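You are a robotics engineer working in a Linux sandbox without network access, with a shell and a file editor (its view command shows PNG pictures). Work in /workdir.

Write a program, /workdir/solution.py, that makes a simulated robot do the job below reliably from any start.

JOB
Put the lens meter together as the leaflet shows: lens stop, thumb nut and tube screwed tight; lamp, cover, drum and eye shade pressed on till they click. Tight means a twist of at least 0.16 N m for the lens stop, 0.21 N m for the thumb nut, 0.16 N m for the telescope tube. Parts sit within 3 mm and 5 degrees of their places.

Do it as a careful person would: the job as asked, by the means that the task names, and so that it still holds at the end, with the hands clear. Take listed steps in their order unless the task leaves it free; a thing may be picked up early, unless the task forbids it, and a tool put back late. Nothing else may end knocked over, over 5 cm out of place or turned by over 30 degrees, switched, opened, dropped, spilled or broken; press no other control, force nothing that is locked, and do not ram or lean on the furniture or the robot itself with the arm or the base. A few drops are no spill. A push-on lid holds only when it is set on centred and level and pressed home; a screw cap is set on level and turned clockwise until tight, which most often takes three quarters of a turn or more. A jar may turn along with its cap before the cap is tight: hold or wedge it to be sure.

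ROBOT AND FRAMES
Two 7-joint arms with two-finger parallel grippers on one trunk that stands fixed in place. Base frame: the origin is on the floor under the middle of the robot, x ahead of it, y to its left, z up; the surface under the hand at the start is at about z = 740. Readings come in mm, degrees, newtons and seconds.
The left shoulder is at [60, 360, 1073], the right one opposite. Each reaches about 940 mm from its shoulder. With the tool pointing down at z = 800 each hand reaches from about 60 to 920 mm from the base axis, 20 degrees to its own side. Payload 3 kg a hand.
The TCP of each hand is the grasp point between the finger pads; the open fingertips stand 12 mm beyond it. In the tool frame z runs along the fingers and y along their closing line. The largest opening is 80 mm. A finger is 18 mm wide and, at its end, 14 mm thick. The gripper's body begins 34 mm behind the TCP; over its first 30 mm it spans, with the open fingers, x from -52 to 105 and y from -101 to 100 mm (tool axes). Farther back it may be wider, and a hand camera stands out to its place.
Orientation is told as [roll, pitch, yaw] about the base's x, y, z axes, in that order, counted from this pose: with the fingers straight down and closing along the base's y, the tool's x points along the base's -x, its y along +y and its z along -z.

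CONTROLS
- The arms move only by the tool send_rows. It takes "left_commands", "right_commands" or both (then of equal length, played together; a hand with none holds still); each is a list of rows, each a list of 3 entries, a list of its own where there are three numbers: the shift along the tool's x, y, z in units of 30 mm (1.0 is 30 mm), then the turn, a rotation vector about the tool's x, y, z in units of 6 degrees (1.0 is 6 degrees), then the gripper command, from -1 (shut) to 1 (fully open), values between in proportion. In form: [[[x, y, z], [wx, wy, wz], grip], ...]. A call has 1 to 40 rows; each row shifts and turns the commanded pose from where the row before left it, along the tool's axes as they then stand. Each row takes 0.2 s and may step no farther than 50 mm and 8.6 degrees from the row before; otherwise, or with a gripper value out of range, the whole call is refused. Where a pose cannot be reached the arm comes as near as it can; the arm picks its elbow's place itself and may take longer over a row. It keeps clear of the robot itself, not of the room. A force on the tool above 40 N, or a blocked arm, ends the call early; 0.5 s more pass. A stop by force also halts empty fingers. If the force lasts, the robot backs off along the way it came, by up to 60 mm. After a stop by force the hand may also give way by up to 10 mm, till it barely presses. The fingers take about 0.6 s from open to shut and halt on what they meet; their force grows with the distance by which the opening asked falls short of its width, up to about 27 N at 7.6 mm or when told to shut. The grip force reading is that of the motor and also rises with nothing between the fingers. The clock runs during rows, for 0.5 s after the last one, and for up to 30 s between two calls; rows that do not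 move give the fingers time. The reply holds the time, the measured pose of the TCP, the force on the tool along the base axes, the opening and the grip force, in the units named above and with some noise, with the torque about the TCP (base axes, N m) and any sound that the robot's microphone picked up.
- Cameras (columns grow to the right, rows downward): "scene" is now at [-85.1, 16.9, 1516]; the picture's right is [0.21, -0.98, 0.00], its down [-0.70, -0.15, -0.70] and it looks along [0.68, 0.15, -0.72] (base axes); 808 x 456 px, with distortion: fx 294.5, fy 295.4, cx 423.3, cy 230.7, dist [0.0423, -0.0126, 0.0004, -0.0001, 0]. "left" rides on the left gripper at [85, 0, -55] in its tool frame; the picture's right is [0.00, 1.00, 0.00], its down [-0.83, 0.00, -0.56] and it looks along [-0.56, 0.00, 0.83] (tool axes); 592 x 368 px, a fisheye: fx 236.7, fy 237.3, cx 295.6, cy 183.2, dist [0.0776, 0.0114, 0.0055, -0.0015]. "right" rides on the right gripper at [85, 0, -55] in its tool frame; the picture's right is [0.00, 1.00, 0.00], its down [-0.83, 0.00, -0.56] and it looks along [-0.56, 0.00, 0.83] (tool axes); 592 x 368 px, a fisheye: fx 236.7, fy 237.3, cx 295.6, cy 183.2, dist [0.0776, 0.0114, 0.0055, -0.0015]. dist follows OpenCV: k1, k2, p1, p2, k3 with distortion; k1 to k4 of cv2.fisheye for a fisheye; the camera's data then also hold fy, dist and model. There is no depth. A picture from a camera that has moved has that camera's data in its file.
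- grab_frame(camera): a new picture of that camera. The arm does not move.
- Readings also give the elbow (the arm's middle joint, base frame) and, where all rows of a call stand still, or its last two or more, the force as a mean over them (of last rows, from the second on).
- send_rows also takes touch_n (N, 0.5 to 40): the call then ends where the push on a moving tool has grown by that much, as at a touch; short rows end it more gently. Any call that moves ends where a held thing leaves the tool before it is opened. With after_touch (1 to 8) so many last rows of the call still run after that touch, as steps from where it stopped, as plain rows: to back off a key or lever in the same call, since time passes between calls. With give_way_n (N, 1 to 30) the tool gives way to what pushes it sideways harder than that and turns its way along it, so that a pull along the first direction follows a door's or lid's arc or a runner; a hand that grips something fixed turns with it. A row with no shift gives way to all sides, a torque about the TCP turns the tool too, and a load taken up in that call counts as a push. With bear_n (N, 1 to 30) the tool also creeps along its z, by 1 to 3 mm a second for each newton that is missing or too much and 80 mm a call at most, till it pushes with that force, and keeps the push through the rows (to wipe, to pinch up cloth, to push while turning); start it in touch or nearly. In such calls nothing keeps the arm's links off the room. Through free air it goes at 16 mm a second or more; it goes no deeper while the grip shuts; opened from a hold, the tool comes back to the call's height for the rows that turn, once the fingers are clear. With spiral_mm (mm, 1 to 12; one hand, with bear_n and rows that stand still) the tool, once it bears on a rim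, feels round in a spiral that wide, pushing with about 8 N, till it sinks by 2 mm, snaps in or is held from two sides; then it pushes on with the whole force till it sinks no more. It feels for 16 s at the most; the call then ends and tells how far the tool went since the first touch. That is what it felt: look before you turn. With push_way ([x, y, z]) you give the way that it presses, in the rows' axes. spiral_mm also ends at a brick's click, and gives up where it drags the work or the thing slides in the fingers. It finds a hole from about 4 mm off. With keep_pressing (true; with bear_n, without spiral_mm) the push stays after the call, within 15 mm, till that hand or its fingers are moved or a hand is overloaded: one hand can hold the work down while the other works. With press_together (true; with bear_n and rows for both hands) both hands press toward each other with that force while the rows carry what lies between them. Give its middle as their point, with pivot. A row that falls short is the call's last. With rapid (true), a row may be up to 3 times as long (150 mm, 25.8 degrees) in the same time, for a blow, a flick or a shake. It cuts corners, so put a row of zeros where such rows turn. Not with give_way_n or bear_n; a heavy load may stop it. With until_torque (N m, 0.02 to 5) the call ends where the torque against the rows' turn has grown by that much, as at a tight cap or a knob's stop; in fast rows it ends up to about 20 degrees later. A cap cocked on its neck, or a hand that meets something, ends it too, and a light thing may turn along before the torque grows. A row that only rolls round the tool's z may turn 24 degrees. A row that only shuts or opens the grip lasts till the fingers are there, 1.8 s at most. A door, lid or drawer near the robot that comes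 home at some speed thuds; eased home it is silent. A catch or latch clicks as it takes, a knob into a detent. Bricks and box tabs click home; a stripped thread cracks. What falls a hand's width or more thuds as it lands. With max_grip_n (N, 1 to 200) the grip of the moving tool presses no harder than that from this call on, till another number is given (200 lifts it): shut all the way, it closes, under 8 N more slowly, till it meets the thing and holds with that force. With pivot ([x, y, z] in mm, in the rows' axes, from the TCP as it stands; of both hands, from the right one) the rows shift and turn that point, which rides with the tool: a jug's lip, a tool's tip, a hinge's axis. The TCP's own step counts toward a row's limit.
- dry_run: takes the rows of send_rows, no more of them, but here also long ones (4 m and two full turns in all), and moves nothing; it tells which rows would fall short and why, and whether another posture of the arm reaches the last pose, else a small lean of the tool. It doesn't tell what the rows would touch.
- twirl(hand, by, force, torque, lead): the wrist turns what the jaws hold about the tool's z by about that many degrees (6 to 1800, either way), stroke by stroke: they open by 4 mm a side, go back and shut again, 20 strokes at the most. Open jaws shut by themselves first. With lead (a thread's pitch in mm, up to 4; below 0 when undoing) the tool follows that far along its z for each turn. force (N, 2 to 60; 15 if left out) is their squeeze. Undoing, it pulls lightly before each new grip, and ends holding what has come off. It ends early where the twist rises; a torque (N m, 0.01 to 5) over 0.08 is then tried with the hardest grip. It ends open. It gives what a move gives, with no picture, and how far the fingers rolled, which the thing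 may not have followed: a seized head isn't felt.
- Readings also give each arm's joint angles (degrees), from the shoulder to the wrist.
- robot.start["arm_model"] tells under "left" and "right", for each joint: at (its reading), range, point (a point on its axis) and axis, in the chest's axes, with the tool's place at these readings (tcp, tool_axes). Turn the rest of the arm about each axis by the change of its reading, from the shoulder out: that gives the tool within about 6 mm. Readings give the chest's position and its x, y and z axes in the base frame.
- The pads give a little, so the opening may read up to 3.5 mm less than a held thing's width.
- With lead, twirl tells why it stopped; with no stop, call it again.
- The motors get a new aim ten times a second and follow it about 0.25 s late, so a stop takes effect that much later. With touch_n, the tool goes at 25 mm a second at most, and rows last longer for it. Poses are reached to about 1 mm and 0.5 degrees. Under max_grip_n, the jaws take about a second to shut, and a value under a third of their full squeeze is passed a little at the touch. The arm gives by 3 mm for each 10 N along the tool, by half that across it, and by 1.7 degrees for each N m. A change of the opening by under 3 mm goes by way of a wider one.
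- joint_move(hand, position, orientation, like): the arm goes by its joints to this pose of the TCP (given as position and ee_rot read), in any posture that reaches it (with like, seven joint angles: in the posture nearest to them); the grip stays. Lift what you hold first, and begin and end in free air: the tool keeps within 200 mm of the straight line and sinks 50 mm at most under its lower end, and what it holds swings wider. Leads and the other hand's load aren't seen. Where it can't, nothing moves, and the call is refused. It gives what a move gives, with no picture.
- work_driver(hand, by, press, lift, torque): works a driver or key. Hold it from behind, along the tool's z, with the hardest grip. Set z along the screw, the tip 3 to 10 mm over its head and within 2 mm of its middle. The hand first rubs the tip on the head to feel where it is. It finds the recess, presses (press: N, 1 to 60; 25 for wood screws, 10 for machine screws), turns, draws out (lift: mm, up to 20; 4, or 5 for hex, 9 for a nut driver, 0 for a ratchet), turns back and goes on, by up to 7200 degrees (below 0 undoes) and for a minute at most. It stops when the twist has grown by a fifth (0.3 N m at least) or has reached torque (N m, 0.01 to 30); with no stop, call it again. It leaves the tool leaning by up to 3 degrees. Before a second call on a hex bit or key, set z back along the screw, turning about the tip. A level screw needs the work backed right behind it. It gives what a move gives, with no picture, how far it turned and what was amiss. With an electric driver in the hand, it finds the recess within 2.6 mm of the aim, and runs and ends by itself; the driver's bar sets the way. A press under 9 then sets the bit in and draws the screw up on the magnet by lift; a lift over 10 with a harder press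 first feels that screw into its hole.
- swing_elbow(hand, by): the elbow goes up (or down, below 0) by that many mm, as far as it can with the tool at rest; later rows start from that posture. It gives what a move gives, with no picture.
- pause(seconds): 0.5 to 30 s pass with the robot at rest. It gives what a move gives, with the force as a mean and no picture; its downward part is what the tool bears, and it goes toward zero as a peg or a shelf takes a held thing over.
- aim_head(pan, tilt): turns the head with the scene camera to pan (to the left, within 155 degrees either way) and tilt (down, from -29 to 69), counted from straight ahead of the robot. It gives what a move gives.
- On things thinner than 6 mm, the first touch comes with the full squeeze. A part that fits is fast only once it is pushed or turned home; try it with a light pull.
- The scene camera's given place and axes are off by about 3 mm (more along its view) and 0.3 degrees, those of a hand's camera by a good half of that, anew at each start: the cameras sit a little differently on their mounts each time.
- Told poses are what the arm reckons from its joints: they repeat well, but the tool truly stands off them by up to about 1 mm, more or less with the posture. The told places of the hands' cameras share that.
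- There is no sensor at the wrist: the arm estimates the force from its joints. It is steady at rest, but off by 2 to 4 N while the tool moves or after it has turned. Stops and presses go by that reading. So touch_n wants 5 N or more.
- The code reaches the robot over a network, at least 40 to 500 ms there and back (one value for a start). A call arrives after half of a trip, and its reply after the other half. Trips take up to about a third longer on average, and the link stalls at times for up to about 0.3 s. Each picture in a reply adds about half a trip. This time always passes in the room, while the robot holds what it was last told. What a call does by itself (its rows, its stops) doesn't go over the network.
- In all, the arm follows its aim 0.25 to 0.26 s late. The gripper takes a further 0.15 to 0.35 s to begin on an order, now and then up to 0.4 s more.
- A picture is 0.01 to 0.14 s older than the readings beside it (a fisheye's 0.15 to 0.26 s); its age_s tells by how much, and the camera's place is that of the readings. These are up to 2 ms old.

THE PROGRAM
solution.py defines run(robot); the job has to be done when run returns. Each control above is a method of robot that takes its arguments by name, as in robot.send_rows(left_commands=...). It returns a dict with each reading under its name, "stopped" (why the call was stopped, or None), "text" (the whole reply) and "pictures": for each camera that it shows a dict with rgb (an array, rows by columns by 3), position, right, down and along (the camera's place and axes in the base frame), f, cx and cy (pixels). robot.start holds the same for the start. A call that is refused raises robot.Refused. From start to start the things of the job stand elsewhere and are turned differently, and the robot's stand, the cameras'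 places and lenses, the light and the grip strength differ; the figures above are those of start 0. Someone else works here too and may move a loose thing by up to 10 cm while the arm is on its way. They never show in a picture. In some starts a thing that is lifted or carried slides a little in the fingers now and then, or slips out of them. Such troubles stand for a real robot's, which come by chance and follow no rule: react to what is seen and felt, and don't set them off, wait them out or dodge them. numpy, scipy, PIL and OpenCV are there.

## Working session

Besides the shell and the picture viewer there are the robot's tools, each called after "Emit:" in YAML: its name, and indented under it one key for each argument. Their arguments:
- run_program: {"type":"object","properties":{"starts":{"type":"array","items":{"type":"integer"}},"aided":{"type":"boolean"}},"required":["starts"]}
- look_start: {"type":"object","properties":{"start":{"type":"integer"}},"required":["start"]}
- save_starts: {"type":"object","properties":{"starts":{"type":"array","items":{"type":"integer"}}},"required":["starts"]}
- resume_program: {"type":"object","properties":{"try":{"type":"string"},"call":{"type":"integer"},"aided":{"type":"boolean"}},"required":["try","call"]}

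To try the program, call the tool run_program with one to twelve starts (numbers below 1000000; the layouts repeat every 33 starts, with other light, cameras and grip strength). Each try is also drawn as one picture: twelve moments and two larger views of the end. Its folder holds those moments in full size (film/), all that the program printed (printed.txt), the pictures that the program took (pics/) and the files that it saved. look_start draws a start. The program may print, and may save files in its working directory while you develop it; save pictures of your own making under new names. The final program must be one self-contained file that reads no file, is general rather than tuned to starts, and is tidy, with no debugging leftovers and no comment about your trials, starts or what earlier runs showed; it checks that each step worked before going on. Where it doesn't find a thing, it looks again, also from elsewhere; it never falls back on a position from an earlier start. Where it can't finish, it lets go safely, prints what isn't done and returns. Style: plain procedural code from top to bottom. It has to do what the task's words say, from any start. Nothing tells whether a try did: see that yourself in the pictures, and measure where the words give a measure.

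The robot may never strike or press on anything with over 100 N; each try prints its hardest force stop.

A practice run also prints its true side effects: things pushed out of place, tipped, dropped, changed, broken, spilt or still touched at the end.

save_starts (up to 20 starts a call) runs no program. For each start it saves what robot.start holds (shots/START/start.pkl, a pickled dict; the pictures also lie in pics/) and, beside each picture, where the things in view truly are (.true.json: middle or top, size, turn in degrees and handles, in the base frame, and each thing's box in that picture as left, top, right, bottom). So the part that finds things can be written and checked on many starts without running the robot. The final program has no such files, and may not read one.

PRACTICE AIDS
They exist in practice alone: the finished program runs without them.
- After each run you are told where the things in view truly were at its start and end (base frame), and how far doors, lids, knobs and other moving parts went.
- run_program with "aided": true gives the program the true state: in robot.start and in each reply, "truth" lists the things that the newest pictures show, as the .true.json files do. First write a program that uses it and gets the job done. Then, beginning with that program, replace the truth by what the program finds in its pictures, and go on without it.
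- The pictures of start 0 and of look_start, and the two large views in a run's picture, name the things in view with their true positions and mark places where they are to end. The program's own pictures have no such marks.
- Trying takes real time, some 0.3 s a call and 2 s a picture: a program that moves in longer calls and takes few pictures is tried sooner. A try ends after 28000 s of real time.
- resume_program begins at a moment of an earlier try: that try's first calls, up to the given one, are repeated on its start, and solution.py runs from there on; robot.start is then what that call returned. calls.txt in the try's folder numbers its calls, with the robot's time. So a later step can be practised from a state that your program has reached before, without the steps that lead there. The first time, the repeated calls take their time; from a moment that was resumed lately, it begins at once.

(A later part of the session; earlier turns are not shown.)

View /workdir/tmp/a.png

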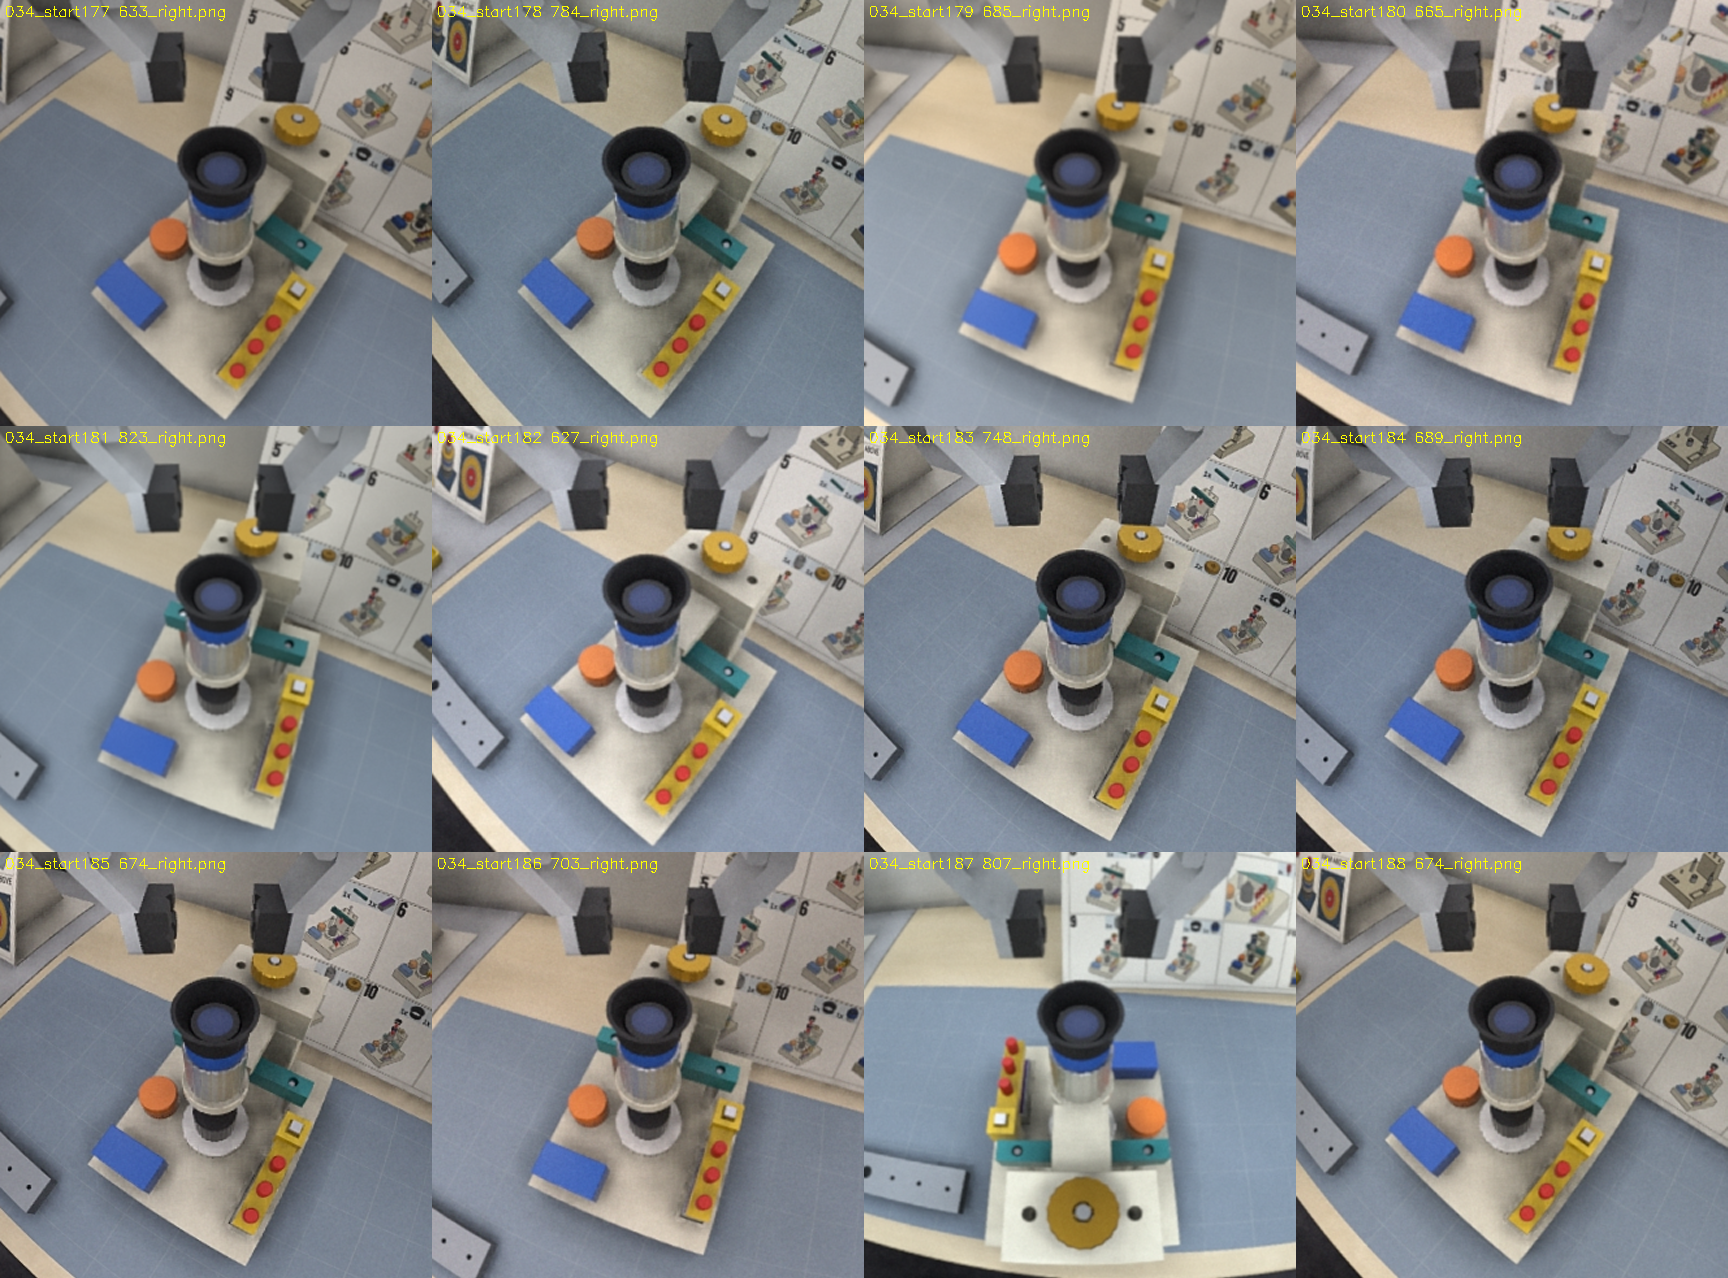

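Emit:
run_program:
  starts: [189,190,191,192,193,194,195,196,197,204,207,209]

```text
start 189: the program ran to its end; ended at 1054 s after 565 calls; force stops 0; side effects: none; picture: runs/035_start189/film.png
truly, at the start (base frame, mm): meter base middle [664.0, -60.0, 823.0], turned -90.0 degrees; battery middle [474.0, -46.0, 764.0], turned 99.0 degrees; battery middle [708.0, 231.0, 764.0], turned 44.0 degrees; axis wheel middle [591.0, 132.0, 746.0], turned -13.0 degrees; marker pad middle [851.0, 108.0, 747.0], turned 74.0 degrees; lens table middle [905.0, 184.0, 749.0], turned -4.0 degrees; marker arm middle [504.0, -183.0, 750.0], turned 159.0 degrees; marker pin middle [759.0, 223.0, 753.0], turned 133.0 degrees; marker pin middle [572.0, 67.0, 753.0], turned 44.0 degrees; telescope bridge middle [652.0, -226.0, 753.0], turned -61.0 degrees; eyepiece middle [604.0, -324.0, 756.0], turned -88.0 degrees; battery cover middle [674.0, 163.0, 751.0], turned 61.0 degrees; target lamp middle [536.0, -71.0, 752.0], turned 105.0 degrees; lens stop middle [737.0, 66.0, 762.0], turned 167.0 degrees; power drum middle [518.0, -23.0, 750.0], turned -14.0 degrees; thumb nut middle [539.0, -280.0, 747.0], turned -6.0 degrees
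truly, at the end (base frame, mm): meter base middle [664.0, -60.0, 823.0], turned -90.0 degrees; axis wheel middle [658.0, -60.0, 786.0], turned -13.0 degrees; marker pad middle [622.0, -118.0, 787.0], turned 90.0 degrees; lens table middle [694.0, -60.0, 837.0], turned -90.0 degrees; marker arm middle [636.0, -118.0, 821.0], turned -90.0 degrees; marker pin middle [640.0, -117.0, 824.0], turned 163.0 degrees; marker pin middle [603.0, -117.0, 823.0], turned 106.0 degrees; marker pin middle [622.0, -118.0, 824.0], turned 75.0 degrees; telescope bridge middle [698.0, -60.0, 878.0], turned -89.0 degrees; eyepiece middle [657.0, -60.0, 913.0], turned -58.0 degrees; battery cover middle [595.0, -17.0, 792.0], turned 90.0 degrees; lens stop middle [657.0, -60.0, 815.0], turned -143.0 degrees; power drum middle [653.0, -6.0, 790.0], turned -44.0 degrees; thumb nut middle [735.0, -60.0, 898.0], turned -20.0 degrees; telescope tube middle [657.0, -61.0, 889.0], turned -146.0 degrees; eye shade middle [657.0, -60.0, 931.0], turned 87.0 degrees
All done.

start 190: the program ran to its end; ended at 1559 s after 761 calls; force stops 0; side effects: none; picture: runs/035_start190/film.png
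truly, at the start (base frame, mm): meter base middle [714.0, -10.0, 823.0], turned -90.0 degrees; battery middle [764.0, 112.0, 764.0], turned -39.0 degrees; battery middle [536.0, -75.0, 764.0], turned 1.0 degrees; axis wheel middle [653.0, 222.0, 746.0], turned -115.0 degrees; marker pad middle [847.0, 132.0, 747.0], turned 33.0 degrees; lens table middle [836.0, 257.0, 749.0], turned -125.0 degrees; marker arm middle [651.0, -149.0, 750.0], turned 67.0 degrees; marker pin middle [560.0, 19.0, 753.0], turned 178.0 degrees; marker pin middle [545.0, -45.0, 753.0], turned -80.0 degrees; marker pin middle [831.0, -87.0, 753.0], turned -157.0 degrees; telescope bridge middle [614.0, -240.0, 753.0], turned -102.0 degrees; eyepiece middle [640.0, -417.0, 756.0], turned 173.0 degrees; battery cover middle [697.0, 150.0, 751.0], turned 174.0 degrees; target lamp middle [705.0, 329.0, 752.0], turned -47.0 degrees; lens stop middle [760.0, 243.0, 762.0], turned -36.0 degrees; power drum middle [761.0, 162.0, 750.0], turned -90.0 degrees
truly, at the end (base frame, mm): meter base middle [715.0, -9.0, 823.0], turned -91.0 degrees; axis wheel middle [707.0, -9.0, 786.0], turned -131.0 degrees; marker pad middle [672.0, -66.0, 787.0], turned 89.0 degrees; lens table middle [745.0, -10.0, 837.0], turned 89.0 degrees; marker arm middle [686.0, -66.0, 821.0], turned -91.0 degrees; marker pin middle [672.0, -66.0, 824.0], turned 177.0 degrees; marker pin middle [691.0, -66.0, 824.0], turned -70.0 degrees; marker pin middle [653.0, -66.0, 823.0], turned 162.0 degrees; telescope bridge middle [748.0, -10.0, 878.0], turned -91.0 degrees; eyepiece middle [707.0, -9.0, 913.0], turned -148.0 degrees; battery cover middle [647.0, 35.0, 792.0], turned -91.0 degrees; lens stop middle [708.0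, -9.0, 815.0], turned -58.0 degrees; power drum middle [705.0, 45.0, 790.0], turned -91.0 degrees; thumb nut middle [786.0, -10.0, 898.0], turned 43.0 degrees; telescope tube middle [707.0, -9.0, 889.0], turned 157.0 degrees; eye shade middle [707.0, -9.0, 931.0], turned 142.0 degrees
Setback: the table slipped.
Setback: the pin is not where it was.
All done.

start 191: the program ran to its end; ended at 1541 s after 648 calls; force stops 0; side effects: none; picture: runs/035_start191/film.png
truly, at the start (base frame, mm): meter base middle [646.0, -64.0, 823.0], turned -89.0 degrees; battery middle [717.0, 249.0, 764.0], turned 33.0 degrees; battery middle [761.0, 259.0, 764.0], turned -40.0 degrees; axis wheel middle [618.0, 174.0, 746.0], turned 119.0 degrees; marker pad middle [494.0, 35.0, 747.0], turned -56.0 degrees; lens table middle [466.0, 212.0, 749.0], turned 87.0 degrees; marker arm middle [734.0, -277.0, 750.0], turned 40.0 degrees; marker pin middle [567.0, 58.0, 753.0], turned -50.0 degrees; marker pin middle [795.0, 57.0, 753.0], turned 150.0 degrees; marker pin middle [677.0, 191.0, 753.0], turned 93.0 degrees; telescope bridge middle [609.0, -252.0, 753.0], turned 36.0 degrees; eyepiece middle [489.0, -174.0, 756.0], turned -21.0 degrees; battery cover middle [611.0, 308.0, 751.0], turned 19.0 degrees; target lamp middle [585.0, 93.0, 752.0], turned 74.0 degrees; lens stop middle [853.0, 99.0, 762.0], turned 176.0 degrees; power drum middle [751.0, -191.0, 750.0], turned 6.0 degrees
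truly, at the end (base frame, mm): meter base middle [646.0, -64.0, 823.0], turned -89.0 degrees; axis wheel middle [639.0, -63.0, 786.0], turned -120.0 degrees; marker pad middle [494.0, 35.0, 747.0], turned -56.0 degrees; lens table middle [466.0, 212.0, 749.0], turned 87.0 degrees; marker arm middle [734.0, -277.0, 750.0], turned 40.0 degrees; marker pin middle [567.0, 58.0, 753.0], turned -50.0 degrees; marker pin middle [795.0, 57.0, 753.0], turned 150.0 degrees; marker pin middle [677.0, 191.0, 753.0], turned 93.0 degrees; telescope bridge middle [609.0, -252.0, 753.0], turned 36.0 degrees; eyepiece middle [489.0, -174.0, 756.0], turned -21.0 degrees; battery cover middle [576.0, -22.0, 792.0], turned 91.0 degrees; target lamp middle [639.0, -64.0, 805.0], turned 43.0 degrees; lens stop middle [853.0, 99.0, 762.0], turned 176.0 degrees; power drum middle [491.0, -264.0, 750.0], turned -172.0 degrees; thumb nut middle [507.0, -344.0, 747.0], turned -14.0 degrees; telescope tube middle [764.0, -394.0, 762.0], turned -39.0 degrees
Setback: the lamp is not where it was.
Setback: the drum slipped.
Setback: the drum did not go home.
Setback: the drum did not go home.
Setback: the drum did not go home.
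Setback: the drum did not go home.
Setback: no grip was found that takes the drum to its place.
Setback: no grip was found that takes the drum to its place.
Stopped: the drum could not be fitted.
Not done: the drum is not fitted; the stop is not fitted; the table is not fitted; the pad is not fitted; the arm is not fitted; the pin is not fitted; the pin is not fitted; the pin is not fitted; the bridge is not fitted; the nut is not fitted; the tube is not fitted; the eyepiece is not fitted; the shade is not fitted.

start 192: the program ran to its end; ended at 1726 s after 722 calls; force stops 0; side effects: none; picture: runs/035_start192/film.png
truly, at the start (base frame, mm): meter base middle [614.0, -160.0, 823.0], turned -90.0 degrees; battery middle [613.0, -53.0, 764.0], turned 110.0 degrees; battery middle [571.0, 57.0, 764.0], turned -85.0 degrees; axis wheel middle [633.0, 20.0, 746.0], turned -115.0 degrees; marker pad middle [549.0, 2.0, 747.0], turned -147.0 degrees; lens table middle [562.0, 177.0, 749.0], turned 142.0 degrees; marker arm middle [556.0, -304.0, 750.0], turned -158.0 degrees; marker pin middle [452.0, -100.0, 753.0], turned -116.0 degrees; marker pin middle [730.0, -57.0, 753.0], turned -150.0 degrees; marker pin middle [706.0, 17.0, 753.0], turned -126.0 degrees; telescope bridge middle [479.0, -404.0, 753.0], turned 90.0 degrees; eyepiece middle [664.0, -352.0, 756.0], turned 100.0 degrees; battery cover middle [763.0, 111.0, 751.0], turned 51.0 degrees; target lamp middle [532.0, 100.0, 752.0], turned -18.0 degrees; lens stop middle [445.0, -232.0, 762.0], turned -50.0 degrees; power drum middle [787.0, -52.0, 750.0], turned 118.0 degrees
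truly, at the end (base frame, mm): meter base middle [614.0, -160.0, 823.0], turned -90.0 degrees; axis wheel middle [606.0, -159.0, 786.0], turned -94.0 degrees; marker pad middle [572.0, -218.0, 787.0], turned -90.0 degrees; lens table middle [644.0, -159.0, 837.0], turned -90.0 degrees; marker arm middle [586.0, -217.0, 821.0], turned -90.0 degrees; marker pin middle [572.0, -217.0, 824.0], turned -146.0 degrees; marker pin middle [552.0, -217.0, 823.0], turned -59.0 degrees; marker pin middle [590.0, -218.0, 824.0], turned -146.0 degrees; telescope bridge middle [647.0, -160.0, 878.0], turned -90.0 degrees; eyepiece middle [607.0, -160.0, 913.0], turned 120.0 degrees; battery cover middle [545.0, -116.0, 792.0], turned 90.0 degrees; lens stop middle [607.0, -160.0, 815.0], turned -30.0 degrees; power drum middle [603.0, -106.0, 790.0], turned 138.0 degrees; thumb nut middle [685.0, -160.0, 898.0], turned 36.0 degrees; telescope tube middle [607.0, -160.0, 889.0], turned 116.0 degrees; eye shade middle [607.0, -160.0, 931.0], turned -122.0 degrees
Setback: the tube is not where it was.
All done.

start 193: the program ran to its end; ended at 1201 s after 615 calls; force stops 0; side effects: none; picture: runs/035_start193/film.png
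truly, at the start (base frame, mm): meter base middle [628.0, -11.0, 823.0], turned -98.0 degrees; battery middle [505.0, 370.0, 764.0], turned 159.0 degrees; battery middle [469.0, 15.0, 764.0], turned -86.0 degrees; axis wheel middle [655.0, 166.0, 746.0], turned 149.0 degrees; marker pad middle [717.0, 284.0, 747.0], turned -104.0 degrees; lens table middle [714.0, 346.0, 749.0], turned 167.0 degrees; marker arm middle [489.0, -335.0, 750.0], turned 62.0 degrees; marker pin middle [609.0, 248.0, 753.0], turned -95.0 degrees; marker pin middle [651.0, 229.0, 753.0], turned 21.0 degrees; marker pin middle [540.0, 197.0, 753.0], turned 111.0 degrees; telescope bridge middle [625.0, -162.0, 753.0], turned -87.0 degrees; eyepiece middle [449.0, -177.0, 756.0], turned -11.0 degrees; battery cover middle [439.0, 64.0, 751.0], turned 11.0 degrees; target lamp middle [465.0, 374.0, 752.0], turned -18.0 degrees; lens stop middle [597.0, 352.0, 762.0], turned 176.0 degrees; power drum middle [799.0, 262.0, 750.0], turned 72.0 degrees
truly, at the end (base frame, mm): meter base middle [628.0, -10.0, 823.0], turned -98.0 degrees; axis wheel middle [621.0, -9.0, 786.0], turned -128.0 degrees; marker pad middle [577.0, -62.0, 787.0], turned -99.0 degrees; lens table middle [658.0, -15.0, 837.0], turned -98.0 degrees; marker arm middle [591.0, -64.0, 821.0], turned -98.0 degrees; marker pin middle [559.0, -59.0, 823.0], turned -113.0 degrees; marker pin middle [596.0, -64.0, 824.0], turned 13.0 degrees; marker pin middle [577.0, -62.0, 824.0], turned 142.0 degrees; telescope bridge middle [661.0, -15.0, 878.0], turned -99.0 degrees; eyepiece middle [620.0, -9.0, 913.0], turned -8.0 degrees; battery cover middle [566.0, 42.0, 792.0], turned 81.0 degrees; lens stop middle [621.0,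 -9.0, 815.0], turned 141.0 degrees; power drum middle [625.0, 45.0, 790.0], turned 13.0 degrees; thumb nut middle [698.0, -21.0, 898.0], turned 38.0 degrees; telescope tube middle [621.0, -9.0, 889.0], turned -90.0 degrees; eye shade middle [620.0, -9.0, 931.0], turned 0.0 degrees
Setback: the wheel slipped.
All done.

start 194: the program ran to its end; ended at 1190 s after 640 calls; force stops 0; side effects: none; picture: runs/035_start194/film.png
truly, at the start (base frame, mm): meter base middle [632.0, -63.0, 823.0], turned -91.0 degrees; battery middle [735.0, 220.0, 764.0], turned 111.0 degrees; battery middle [488.0, -142.0, 764.0], turned -6.0 degrees; axis wheel middle [552.0, 105.0, 746.0], turned 143.0 degrees; marker pad middle [787.0, 231.0, 747.0], turned -34.0 degrees; lens table middle [803.0, 59.0, 749.0], turned 16.0 degrees; marker arm middle [578.0, -210.0, 750.0], turned -94.0 degrees; marker pin middle [667.0, -184.0, 753.0], turned 122.0 degrees; marker pin middle [499.0, 16.0, 753.0], turned -92.0 degrees; marker pin middle [715.0, -170.0, 753.0], turned 18.0 degrees; telescope bridge middle [619.0, -375.0, 753.0], turned 159.0 degrees; eyepiece middle [472.0, -346.0, 756.0], turned 175.0 degrees; battery cover middle [708.0, 125.0, 751.0], turned 172.0 degrees; target lamp middle [481.0, -20.0, 752.0], turned -140.0 degrees; lens stop middle [552.0, 235.0, 762.0], turned 148.0 degrees; power drum middle [667.0, 193.0, 750.0], turned 140.0 degrees
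truly, at the end (base frame, mm): meter base middle [632.0, -63.0, 823.0], turned -91.0 degrees; axis wheel middle [626.0, -63.0, 786.0], turned 151.0 degrees; marker pad middle [589.0, -120.0, 787.0], turned -91.0 degrees; lens table middle [663.0, -65.0, 837.0], turned -91.0 degrees; marker arm middle [603.0, -120.0, 821.0], turned -91.0 degrees; marker pin middle [608.0, -120.0, 824.0], turned 40.0 degrees; marker pin middle [589.0, -120.0, 824.0], turned 137.0 degrees; telescope bridge middle [666.0, -64.0, 878.0], turned -92.0 degrees; eyepiece middle [626.0, -63.0, 913.0], turned -157.0 degrees; battery cover middle [565.0, -18.0, 792.0], turned -92.0 degrees; lens stop middle [625.0, -63.0, 815.0], turned 126.0 degrees; power drum middle [623.0, -9.0, 790.0], turned 68.0 degrees; thumb nut middle [703.0, -65.0, 898.0], turned -22.0 degrees; telescope tube middle [626.0, -63.0, 889.0], turned 82.0 degrees; eye shade middle [626.0, -63.0, 931.0], turned -80.0 degrees; hand nut middle [473.0, 560.0, 878.0], turned -90.0 degrees
All done.

start 195: the program ran to its end; ended at 1185 s after 618 calls; force stops 0; side effects: none; picture: runs/035_start195/film.png
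truly, at the start (base frame, mm): meter base middle [614.0, 40.0, 823.0], turned -90.0 degrees; battery middle [738.0, 269.0, 764.0], turned -24.0 degrees; battery middle [542.0, 347.0, 764.0], turned 86.0 degrees; axis wheel middle [585.0, 286.0, 746.0], turned 33.0 degrees; marker pad middle [556.0, 187.0, 747.0], turned 16.0 degrees; lens table middle [782.0, 128.0, 749.0], turned 12.0 degrees; marker arm middle [475.0, -94.0, 750.0], turned 24.0 degrees; marker pin middle [461.0, 127.0, 753.0], turned -29.0 degrees; marker pin middle [714.0, 332.0, 753.0], turned 78.0 degrees; marker pin middle [468.0, 9.0, 753.0], turned 138.0 degrees; telescope bridge middle [549.0, -194.0, 753.0], turned -88.0 degrees; eyepiece middle [501.0, -270.0, 756.0], turned 30.0 degrees; battery cover middle [649.0, 173.0, 751.0], turned 155.0 degrees; target lamp middle [420.0, 271.0, 752.0], turned 146.0 degrees; lens stop middle [801.0, 254.0, 762.0], turned -71.0 degrees; power drum middle [467.0, 73.0, 750.0], turned -117.0 degrees
truly, at the end (base frame, mm): meter base middle [614.0, 40.0, 823.0], turned -90.0 degrees; axis wheel middle [607.0, 40.0, 786.0], turned 153.0 degrees; marker pad middle [572.0, -18.0, 787.0], turned 90.0 degrees; lens table middle [644.0, 40.0, 837.0], turned 90.0 degrees; marker arm middle [586.0, -18.0, 821.0], turned -90.0 degrees; marker pin middle [553.0, -18.0, 823.0], turned 51.0 degrees; marker pin middle [572.0, -17.0, 824.0], turned 38.0 degrees; marker pin middle [591.0, -18.0, 824.0], turned 118.0 degrees; telescope bridge middle [647.0, 40.0, 878.0], turned -90.0 degrees; eyepiece middle [607.0, 40.0, 913.0], turned 59.0 degrees; battery cover middle [545.0, 83.0, 792.0], turned -90.0 degrees; lens stop middle [607.0, 40.0, 815.0],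 turned -91.0 degrees; power drum middle [603.0, 94.0, 790.0], turned -147.0 degrees; thumb nut middle [685.0, 40.0, 898.0], turned -23.0 degrees; telescope tube middle [607.0, 40.0, 889.0], turned -148.0 degrees; eye shade middle [607.0, 40.0, 931.0], turned -71.0 degrees
Setback: the pad is not where it was.
All done.

start 196: the program ran to its end; ended at 1038 s after 620 calls; force stops 0; side effects: none; picture: runs/035_start196/film.png
truly, at the start (base frame, mm): meter base middle [608.0, -67.0, 823.0], turned -92.0 degrees; battery middle [799.0, 23.0, 764.0], turned 5.0 degrees; battery middle [551.0, 107.0, 764.0], turned -31.0 degrees; axis wheel middle [496.0, 292.0, 746.0], turned -95.0 degrees; marker pad middle [798.0, 86.0, 747.0], turned -83.0 degrees; lens table middle [682.0, 188.0, 749.0], turned 14.0 degrees; marker arm middle [578.0, -391.0, 750.0], turned -85.0 degrees; marker pin middle [656.0, 232.0, 753.0], turned -18.0 degrees; marker pin middle [556.0, -219.0, 753.0], turned 142.0 degrees; marker pin middle [486.0, -237.0, 753.0], turned 25.0 degrees; telescope bridge middle [528.0, -300.0, 753.0], turned -90.0 degrees; eyepiece middle [447.0, -413.0, 756.0], turned -2.0 degrees; battery cover middle [450.0, -65.0, 751.0], turned -69.0 degrees; target lamp middle [480.0, -1.0, 752.0], turned -67.0 degrees; lens stop middle [620.0, 58.0, 762.0], turned -152.0 degrees; power drum middle [577.0, 203.0, 750.0], turned -49.0 degrees
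truly, at the end (base frame, mm): meter base middle [608.0, -67.0, 823.0], turned -92.0 degrees; axis wheel middle [601.0, -67.0, 786.0], turned 173.0 degrees; marker pad middle [563.0, -124.0, 787.0], turned -93.0 degrees; lens table middle [638.0, -69.0, 837.0], turned -92.0 degrees; marker arm middle [578.0, -124.0, 821.0], turned -92.0 degrees; marker pin middle [544.0, -122.0, 823.0], turned -32.0 degrees; marker pin middle [564.0, -124.0, 824.0], turned 90.0 degrees; marker pin middle [582.0, -124.0, 824.0], turned 4.0 degrees; telescope bridge middle [641.0, -69.0, 878.0], turned -93.0 degrees; eyepiece middle [601.0, -68.0, 913.0], turned 36.0 degrees; battery cover middle [541.0, -22.0, 792.0], turned -93.0 degrees; lens stop middle [601.0, -67.0, 815.0], turned -105.0 degrees; power drum middle [599.0, -13.0, 790.0], turned -72.0 degrees; thumb nut middle [679.0, -70.0, 898.0], turned 11.0 degrees; telescope tube middle [601.0, -67.0, 889.0], turned -109.0 degrees; eye shade middle [601.0, -68.0, 931.0], turned 125.0 degrees
All done.

start 197: the program ran to its end; ended at 1164 s after 669 calls; force stops 0; side effects: none; picture: runs/035_start197/film.png
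truly, at the start (base frame, mm): meter base middle [614.0, 12.0, 823.0], turned -90.0 degrees; battery middle [524.0, 222.0, 764.0], turned 175.0 degrees; battery middle [627.0, 143.0, 764.0], turned -97.0 degrees; axis wheel middle [546.0, 158.0, 746.0], turned 20.0 degrees; marker pad middle [710.0, 183.0, 747.0], turned 169.0 degrees; lens table middle [800.0, 286.0, 749.0], turned -93.0 degrees; marker arm middle [498.0, -308.0, 750.0], turned 61.0 degrees; marker pin middle [722.0, 121.0, 753.0], turned 112.0 degrees; marker pin middle [414.0, -61.0, 753.0], turned -32.0 degrees; marker pin middle [482.0, 13.0, 753.0], turned 26.0 degrees; telescope bridge middle [548.0, -187.0, 753.0], turned -80.0 degrees; eyepiece middle [574.0, -102.0, 756.0], turned -146.0 degrees; battery cover middle [472.0, -90.0, 751.0], turned -158.0 degrees; target lamp middle [475.0, 105.0, 752.0], turned 111.0 degrees; lens stop middle [540.0, 336.0, 762.0], turned 19.0 degrees; power drum middle [549.0, 268.0, 750.0], turned -115.0 degrees
truly, at the end (base frame, mm): meter base middle [615.0, 12.0, 823.0], turned -91.0 degrees; axis wheel middle [609.0, 12.0, 786.0], turned 128.0 degrees; marker pad middle [573.0, -45.0, 787.0], turned -90.0 degrees; lens table middle [645.0, 12.0, 837.0], turned 89.0 degrees; marker arm middle [586.0, -45.0, 821.0], turned -91.0 degrees; marker pin middle [554.0, -45.0, 823.0], turned -179.0 degrees; marker pin middle [591.0, -45.0, 824.0], turned -75.0 degrees; marker pin middle [573.0, -45.0, 824.0], turned 15.0 degrees; telescope bridge middle [648.0, 12.0, 878.0], turned -91.0 degrees; eyepiece middle [608.0, 12.0, 913.0], turned 163.0 degrees; battery cover middle [546.0, 56.0, 792.0], turned -91.0 degrees; lens stop middle [608.0, 13.0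, 815.0], turned -11.0 degrees; power drum middle [604.0, 67.0, 790.0], turned 144.0 degrees; thumb nut middle [686.0, 12.0, 898.0], turned 2.0 degrees; telescope tube middle [607.0, 12.0, 889.0], turned -176.0 degrees; eye shade middle [608.0, 12.0, 931.0], turned 55.0 degrees
Setback: the table slipped.
All done.

start 204: the program ran to its end; ended at 1178 s after 682 calls; force stops 0; side effects: none; picture: runs/035_start204/film.png
truly, at the start (base frame, mm): meter base middle [616.0, -343.0, 823.0], turned 91.0 degrees; battery middle [602.0, -79.0, 764.0], turned 174.0 degrees; battery middle [698.0, -224.0, 764.0], turned 174.0 degrees; axis wheel middle [760.0, -187.0, 746.0], turned -173.0 degrees; marker pad middle [778.0, -12.0, 747.0], turned 69.0 degrees; lens table middle [535.0, -85.0, 749.0], turned 66.0 degrees; marker arm middle [464.0, -418.0, 750.0], turned -146.0 degrees; marker pin middle [521.0, -231.0, 753.0], turned 140.0 degrees; marker pin middle [487.0, -308.0, 753.0], turned 13.0 degrees; marker pin middle [618.0, -132.0, 753.0], turned -121.0 degrees; telescope bridge middle [607.0, -587.0, 753.0], turned 177.0 degrees; eyepiece middle [613.0, -697.0, 756.0], turned 140.0 degrees; battery cover middle [569.0, -208.0, 751.0], turned -113.0 degrees; target lamp middle [709.0, -49.0, 752.0], turned -89.0 degrees; lens stop middle [607.0, -21.0, 762.0], turned -79.0 degrees; power drum middle [635.0, -189.0, 750.0], turned -111.0 degrees
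truly, at the end (base frame, mm): meter base middle [615.0, -343.0, 823.0], turned 91.0 degrees; battery middle [685.0, -396.0, 772.0], turned 149.0 degrees; battery middle [685.0, -374.0, 772.0], turned -170.0 degrees; axis wheel middle [623.0, -343.0, 786.0], turned 48.0 degrees; marker pad middle [656.0, -285.0, 787.0], turned -89.0 degrees; lens table middle [586.0, -343.0, 837.0], turned -89.0 degrees; marker arm middle [643.0, -285.0, 821.0], turned 91.0 degrees; marker pin middle [657.0, -285.0, 824.0], turned 160.0 degrees; marker pin middle [676.0, -284.0, 823.0], turned -157.0 degrees; marker pin middle [638.0, -285.0, 824.0], turned -151.0 degrees; telescope bridge middle [582.0, -343.0, 878.0], turned 91.0 degrees; eyepiece middle [622.0, -343.0, 913.0], turned 171.0 degrees; battery cover middle [685.0, -385.0, 792.0], turned -89.0 degrees; lens stop middle [622.0, -343.0, 815.0], turned -87.0 degrees; power drum middle [627.0, -397.0, 790.0], turned 140.0 degrees; thumb nut middle [544.0, -344.0, 898.0], turned 43.0 degrees
All done.

start 207: the program ran to its end; ended at 1573 s after 836 calls; force stops 0; side effects: none; picture: runs/035_start207/film.png
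truly, at the start (base frame, mm): meter base middle [788.0, -17.0, 823.0], turned -87.0 degrees; battery middle [930.0, 258.0, 764.0], turned -127.0 degrees; battery middle [662.0, 278.0, 764.0], turned -35.0 degrees; axis wheel middle [779.0, 246.0, 746.0], turned 82.0 degrees; marker pad middle [816.0, 126.0, 747.0], turned -84.0 degrees; lens table middle [628.0, 338.0, 749.0], turned 2.0 degrees; marker arm middle [592.0, 30.0, 750.0], turned 151.0 degrees; marker pin middle [786.0, 86.0, 753.0], turned -30.0 degrees; marker pin middle [705.0, 87.0, 753.0], turned 123.0 degrees; marker pin middle [689.0, 191.0, 753.0], turned 100.0 degrees; telescope bridge middle [711.0, -225.0, 753.0], turned 96.0 degrees; eyepiece middle [598.0, -306.0, 756.0], turned 167.0 degrees; battery cover middle [634.0, -108.0, 751.0], turned 162.0 degrees; target lamp middle [648.0, 53.0, 752.0], turned 79.0 degrees; lens stop middle [738.0, 165.0, 762.0], turned 127.0 degrees; power drum middle [885.0, 118.0, 750.0], turned -100.0 degrees
truly, at the end (base frame, mm): meter base middle [790.0, -17.0, 823.0], turned -90.0 degrees; axis wheel middle [784.0, -18.0, 786.0], turned 163.0 degrees; marker pad middle [749.0, -75.0, 787.0], turned -89.0 degrees; lens table middle [820.0, -17.0, 837.0], turned -90.0 degrees; marker arm middle [763.0, -75.0, 821.0], turned -90.0 degrees; marker pin middle [730.0, -75.0, 823.0], turned -79.0 degrees; marker pin middle [768.0, -75.0, 824.0], turned 36.0 degrees; marker pin middle [748.0, -75.0, 824.0], turned 125.0 degrees; telescope bridge middle [823.0, -17.0, 878.0], turned -89.0 degrees; eyepiece middle [783.0, -17.0, 913.0], turned -174.0 degrees; battery cover middle [721.0, 25.0, 792.0], turned -90.0 degrees; lens stop middle [783.0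, -17.0, 815.0], turned 127.0 degrees; power drum middle [779.0, 37.0, 790.0], turned -109.0 degrees; thumb nut middle [861.0, -16.0, 898.0], turned 79.0 degrees; telescope tube middle [783.0, -17.0, 889.0], turned 92.0 degrees; eye shade middle [783.0, -17.0, 931.0], turned 14.0 degrees
Setback: the wheel slipped.
Setback: the shade slipped.
All done.

start 209: the program ran to its end; ended at 1409 s after 720 calls; force stops 0; side effects: none; picture: runs/035_start209/film.png
truly, at the start (base frame, mm): meter base middle [511.0, 233.0, 823.0], turned -89.0 degrees; battery middle [533.0, 347.0, 764.0], turned -175.0 degrees; battery middle [504.0, 431.0, 764.0], turned 54.0 degrees; axis wheel middle [353.0, 213.0, 746.0], turned 180.0 degrees; marker pad middle [601.0, 497.0, 747.0], turned -115.0 degrees; lens table middle [709.0, 458.0, 749.0], turned 120.0 degrees; marker arm middle [495.0, 94.0, 750.0], turned -94.0 degrees; marker pin middle [317.0, 328.0, 753.0], turned -34.0 degrees; marker pin middle [542.0, 411.0, 753.0], turned -8.0 degrees; telescope bridge middle [487.0, 21.0, 753.0], turned 81.0 degrees; eyepiece middle [366.0, -5.0, 756.0], turned 37.0 degrees; battery cover middle [444.0, 501.0, 751.0], turned 95.0 degrees; target lamp middle [385.0, 140.0, 752.0], turned 105.0 degrees; lens stop middle [454.0, 393.0, 762.0], turned -154.0 degrees; power drum middle [608.0, 110.0, 750.0], turned 169.0 degrees; thumb nut middle [408.0, -143.0, 747.0], turned -15.0 degrees
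truly, at the end (base frame, mm): meter base middle [511.0, 232.0, 823.0], turned -90.0 degrees; axis wheel middle [505.0, 232.0, 786.0], turned 150.0 degrees; marker pad middle [470.0, 174.0, 787.0], turned -90.0 degrees; lens table middle [542.0, 231.0, 837.0], turned 90.0 degrees; marker arm middle [484.0, 174.0, 821.0], turned -90.0 degrees; marker pin middle [489.0, 174.0, 824.0], turned -101.0 degrees; marker pin middle [451.0, 174.0, 823.0], turned -96.0 degrees; marker pin middle [469.0, 173.0, 824.0], turned -54.0 degrees; telescope bridge middle [545.0, 232.0, 878.0], turned -90.0 degrees; eyepiece middle [504.0, 232.0, 913.0], turned 37.0 degrees; battery cover middle [442.0, 275.0, 792.0], turned 90.0 degrees; lens stop middle [504.0, 232.0, 815.0], turned -44.0 degrees; power drum middle [500.0, 286.0, 790.0], turned 138.0 degrees; thumb nut middle [582.0, 232.0, 898.0], turned -24.0 degrees; telescope tube middle [505.0, 232.0, 889.0], turned 169.0 degrees; eye shade middle [504.0, 232.0, 931.0], turned -150.0 degrees
All done.
```

```bash
cd /workdir && ls runs/035_start191 && ls runs/035_start191/pics | grep png | wc -l && sed -n 1,20p runs/035_start191/calls.txt && wc -l src/* && cat dev/pics.py
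```

```text
calls.txt
film
film.png
pics
printed.txt
solution.py
122
1 0.5 s dry_run
2 6.0 s send_rows
3 6.3 s dry_run
4 8.6 s send_rows
5 8.8 s grab_frame
6 9.1 s dry_run
7 11.8 s send_rows
8 12.0 s grab_frame
9 12.4 s dry_run
10 18.3 s send_rows
11 18.6 s dry_run
12 25.5 s send_rows
13 25.7 s grab_frame
14 26.0 s dry_run
15 29.1 s send_rows
16 29.3 s grab_frame
17 29.7 s dry_run
18 32.4 s send_rows
19 32.6 s grab_frame
20 57.0 s dry_run
   184 src/a_model.py
   233 src/b_fit.py
   372 src/c_find.py
   189 src/d_room.py
   226 src/e_move.py
   301 src/f_plan.py
   232 src/g_survey.py
   453 src/h_job.py
  2190 total
"""pics.py RUN a b [scale cols] -> tmp/a.png: hand pictures (index a..b) of a final-build run"""
import sys,glob,cv2,numpy as np
fs=sorted(glob.glob(f'/workdir/runs/{sys.argv[1]}/pics/*.png'),key=lambda f:int(f.split('/')[-1].split('_')[0]))
a,b=int(sys.argv[2]),int(sys.argv[3]); z=float(sys.argv[4]) if len(sys.argv)>4 else 0.5; c=int(sys.argv[5]) if len(sys.argv)>5 else 6
ims=[]
for i in range(a,min(b,len(fs))):
    im=cv2.resize(cv2.imread(fs[i])[::-1,::-1].copy(),None,fx=z,fy=z,interpolation=cv2.INTER_AREA if z<1 else cv2.INTER_CUBIC)
    cv2.putText(im,f'{i} '+fs[i].split('/')[-1][:-4],(4,16),0,0.5,(0,255,255),1); ims.append(im)
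while len(ims)%c: ims.append(0*ims[0])
cv2.imwrite(sys.argv[6] if len(sys.argv)>6 else '/workdir/tmp/a.png',np.vstack([np.hstack(ims[i:i+c]) for i in range(0,len(ims),c)]))
```

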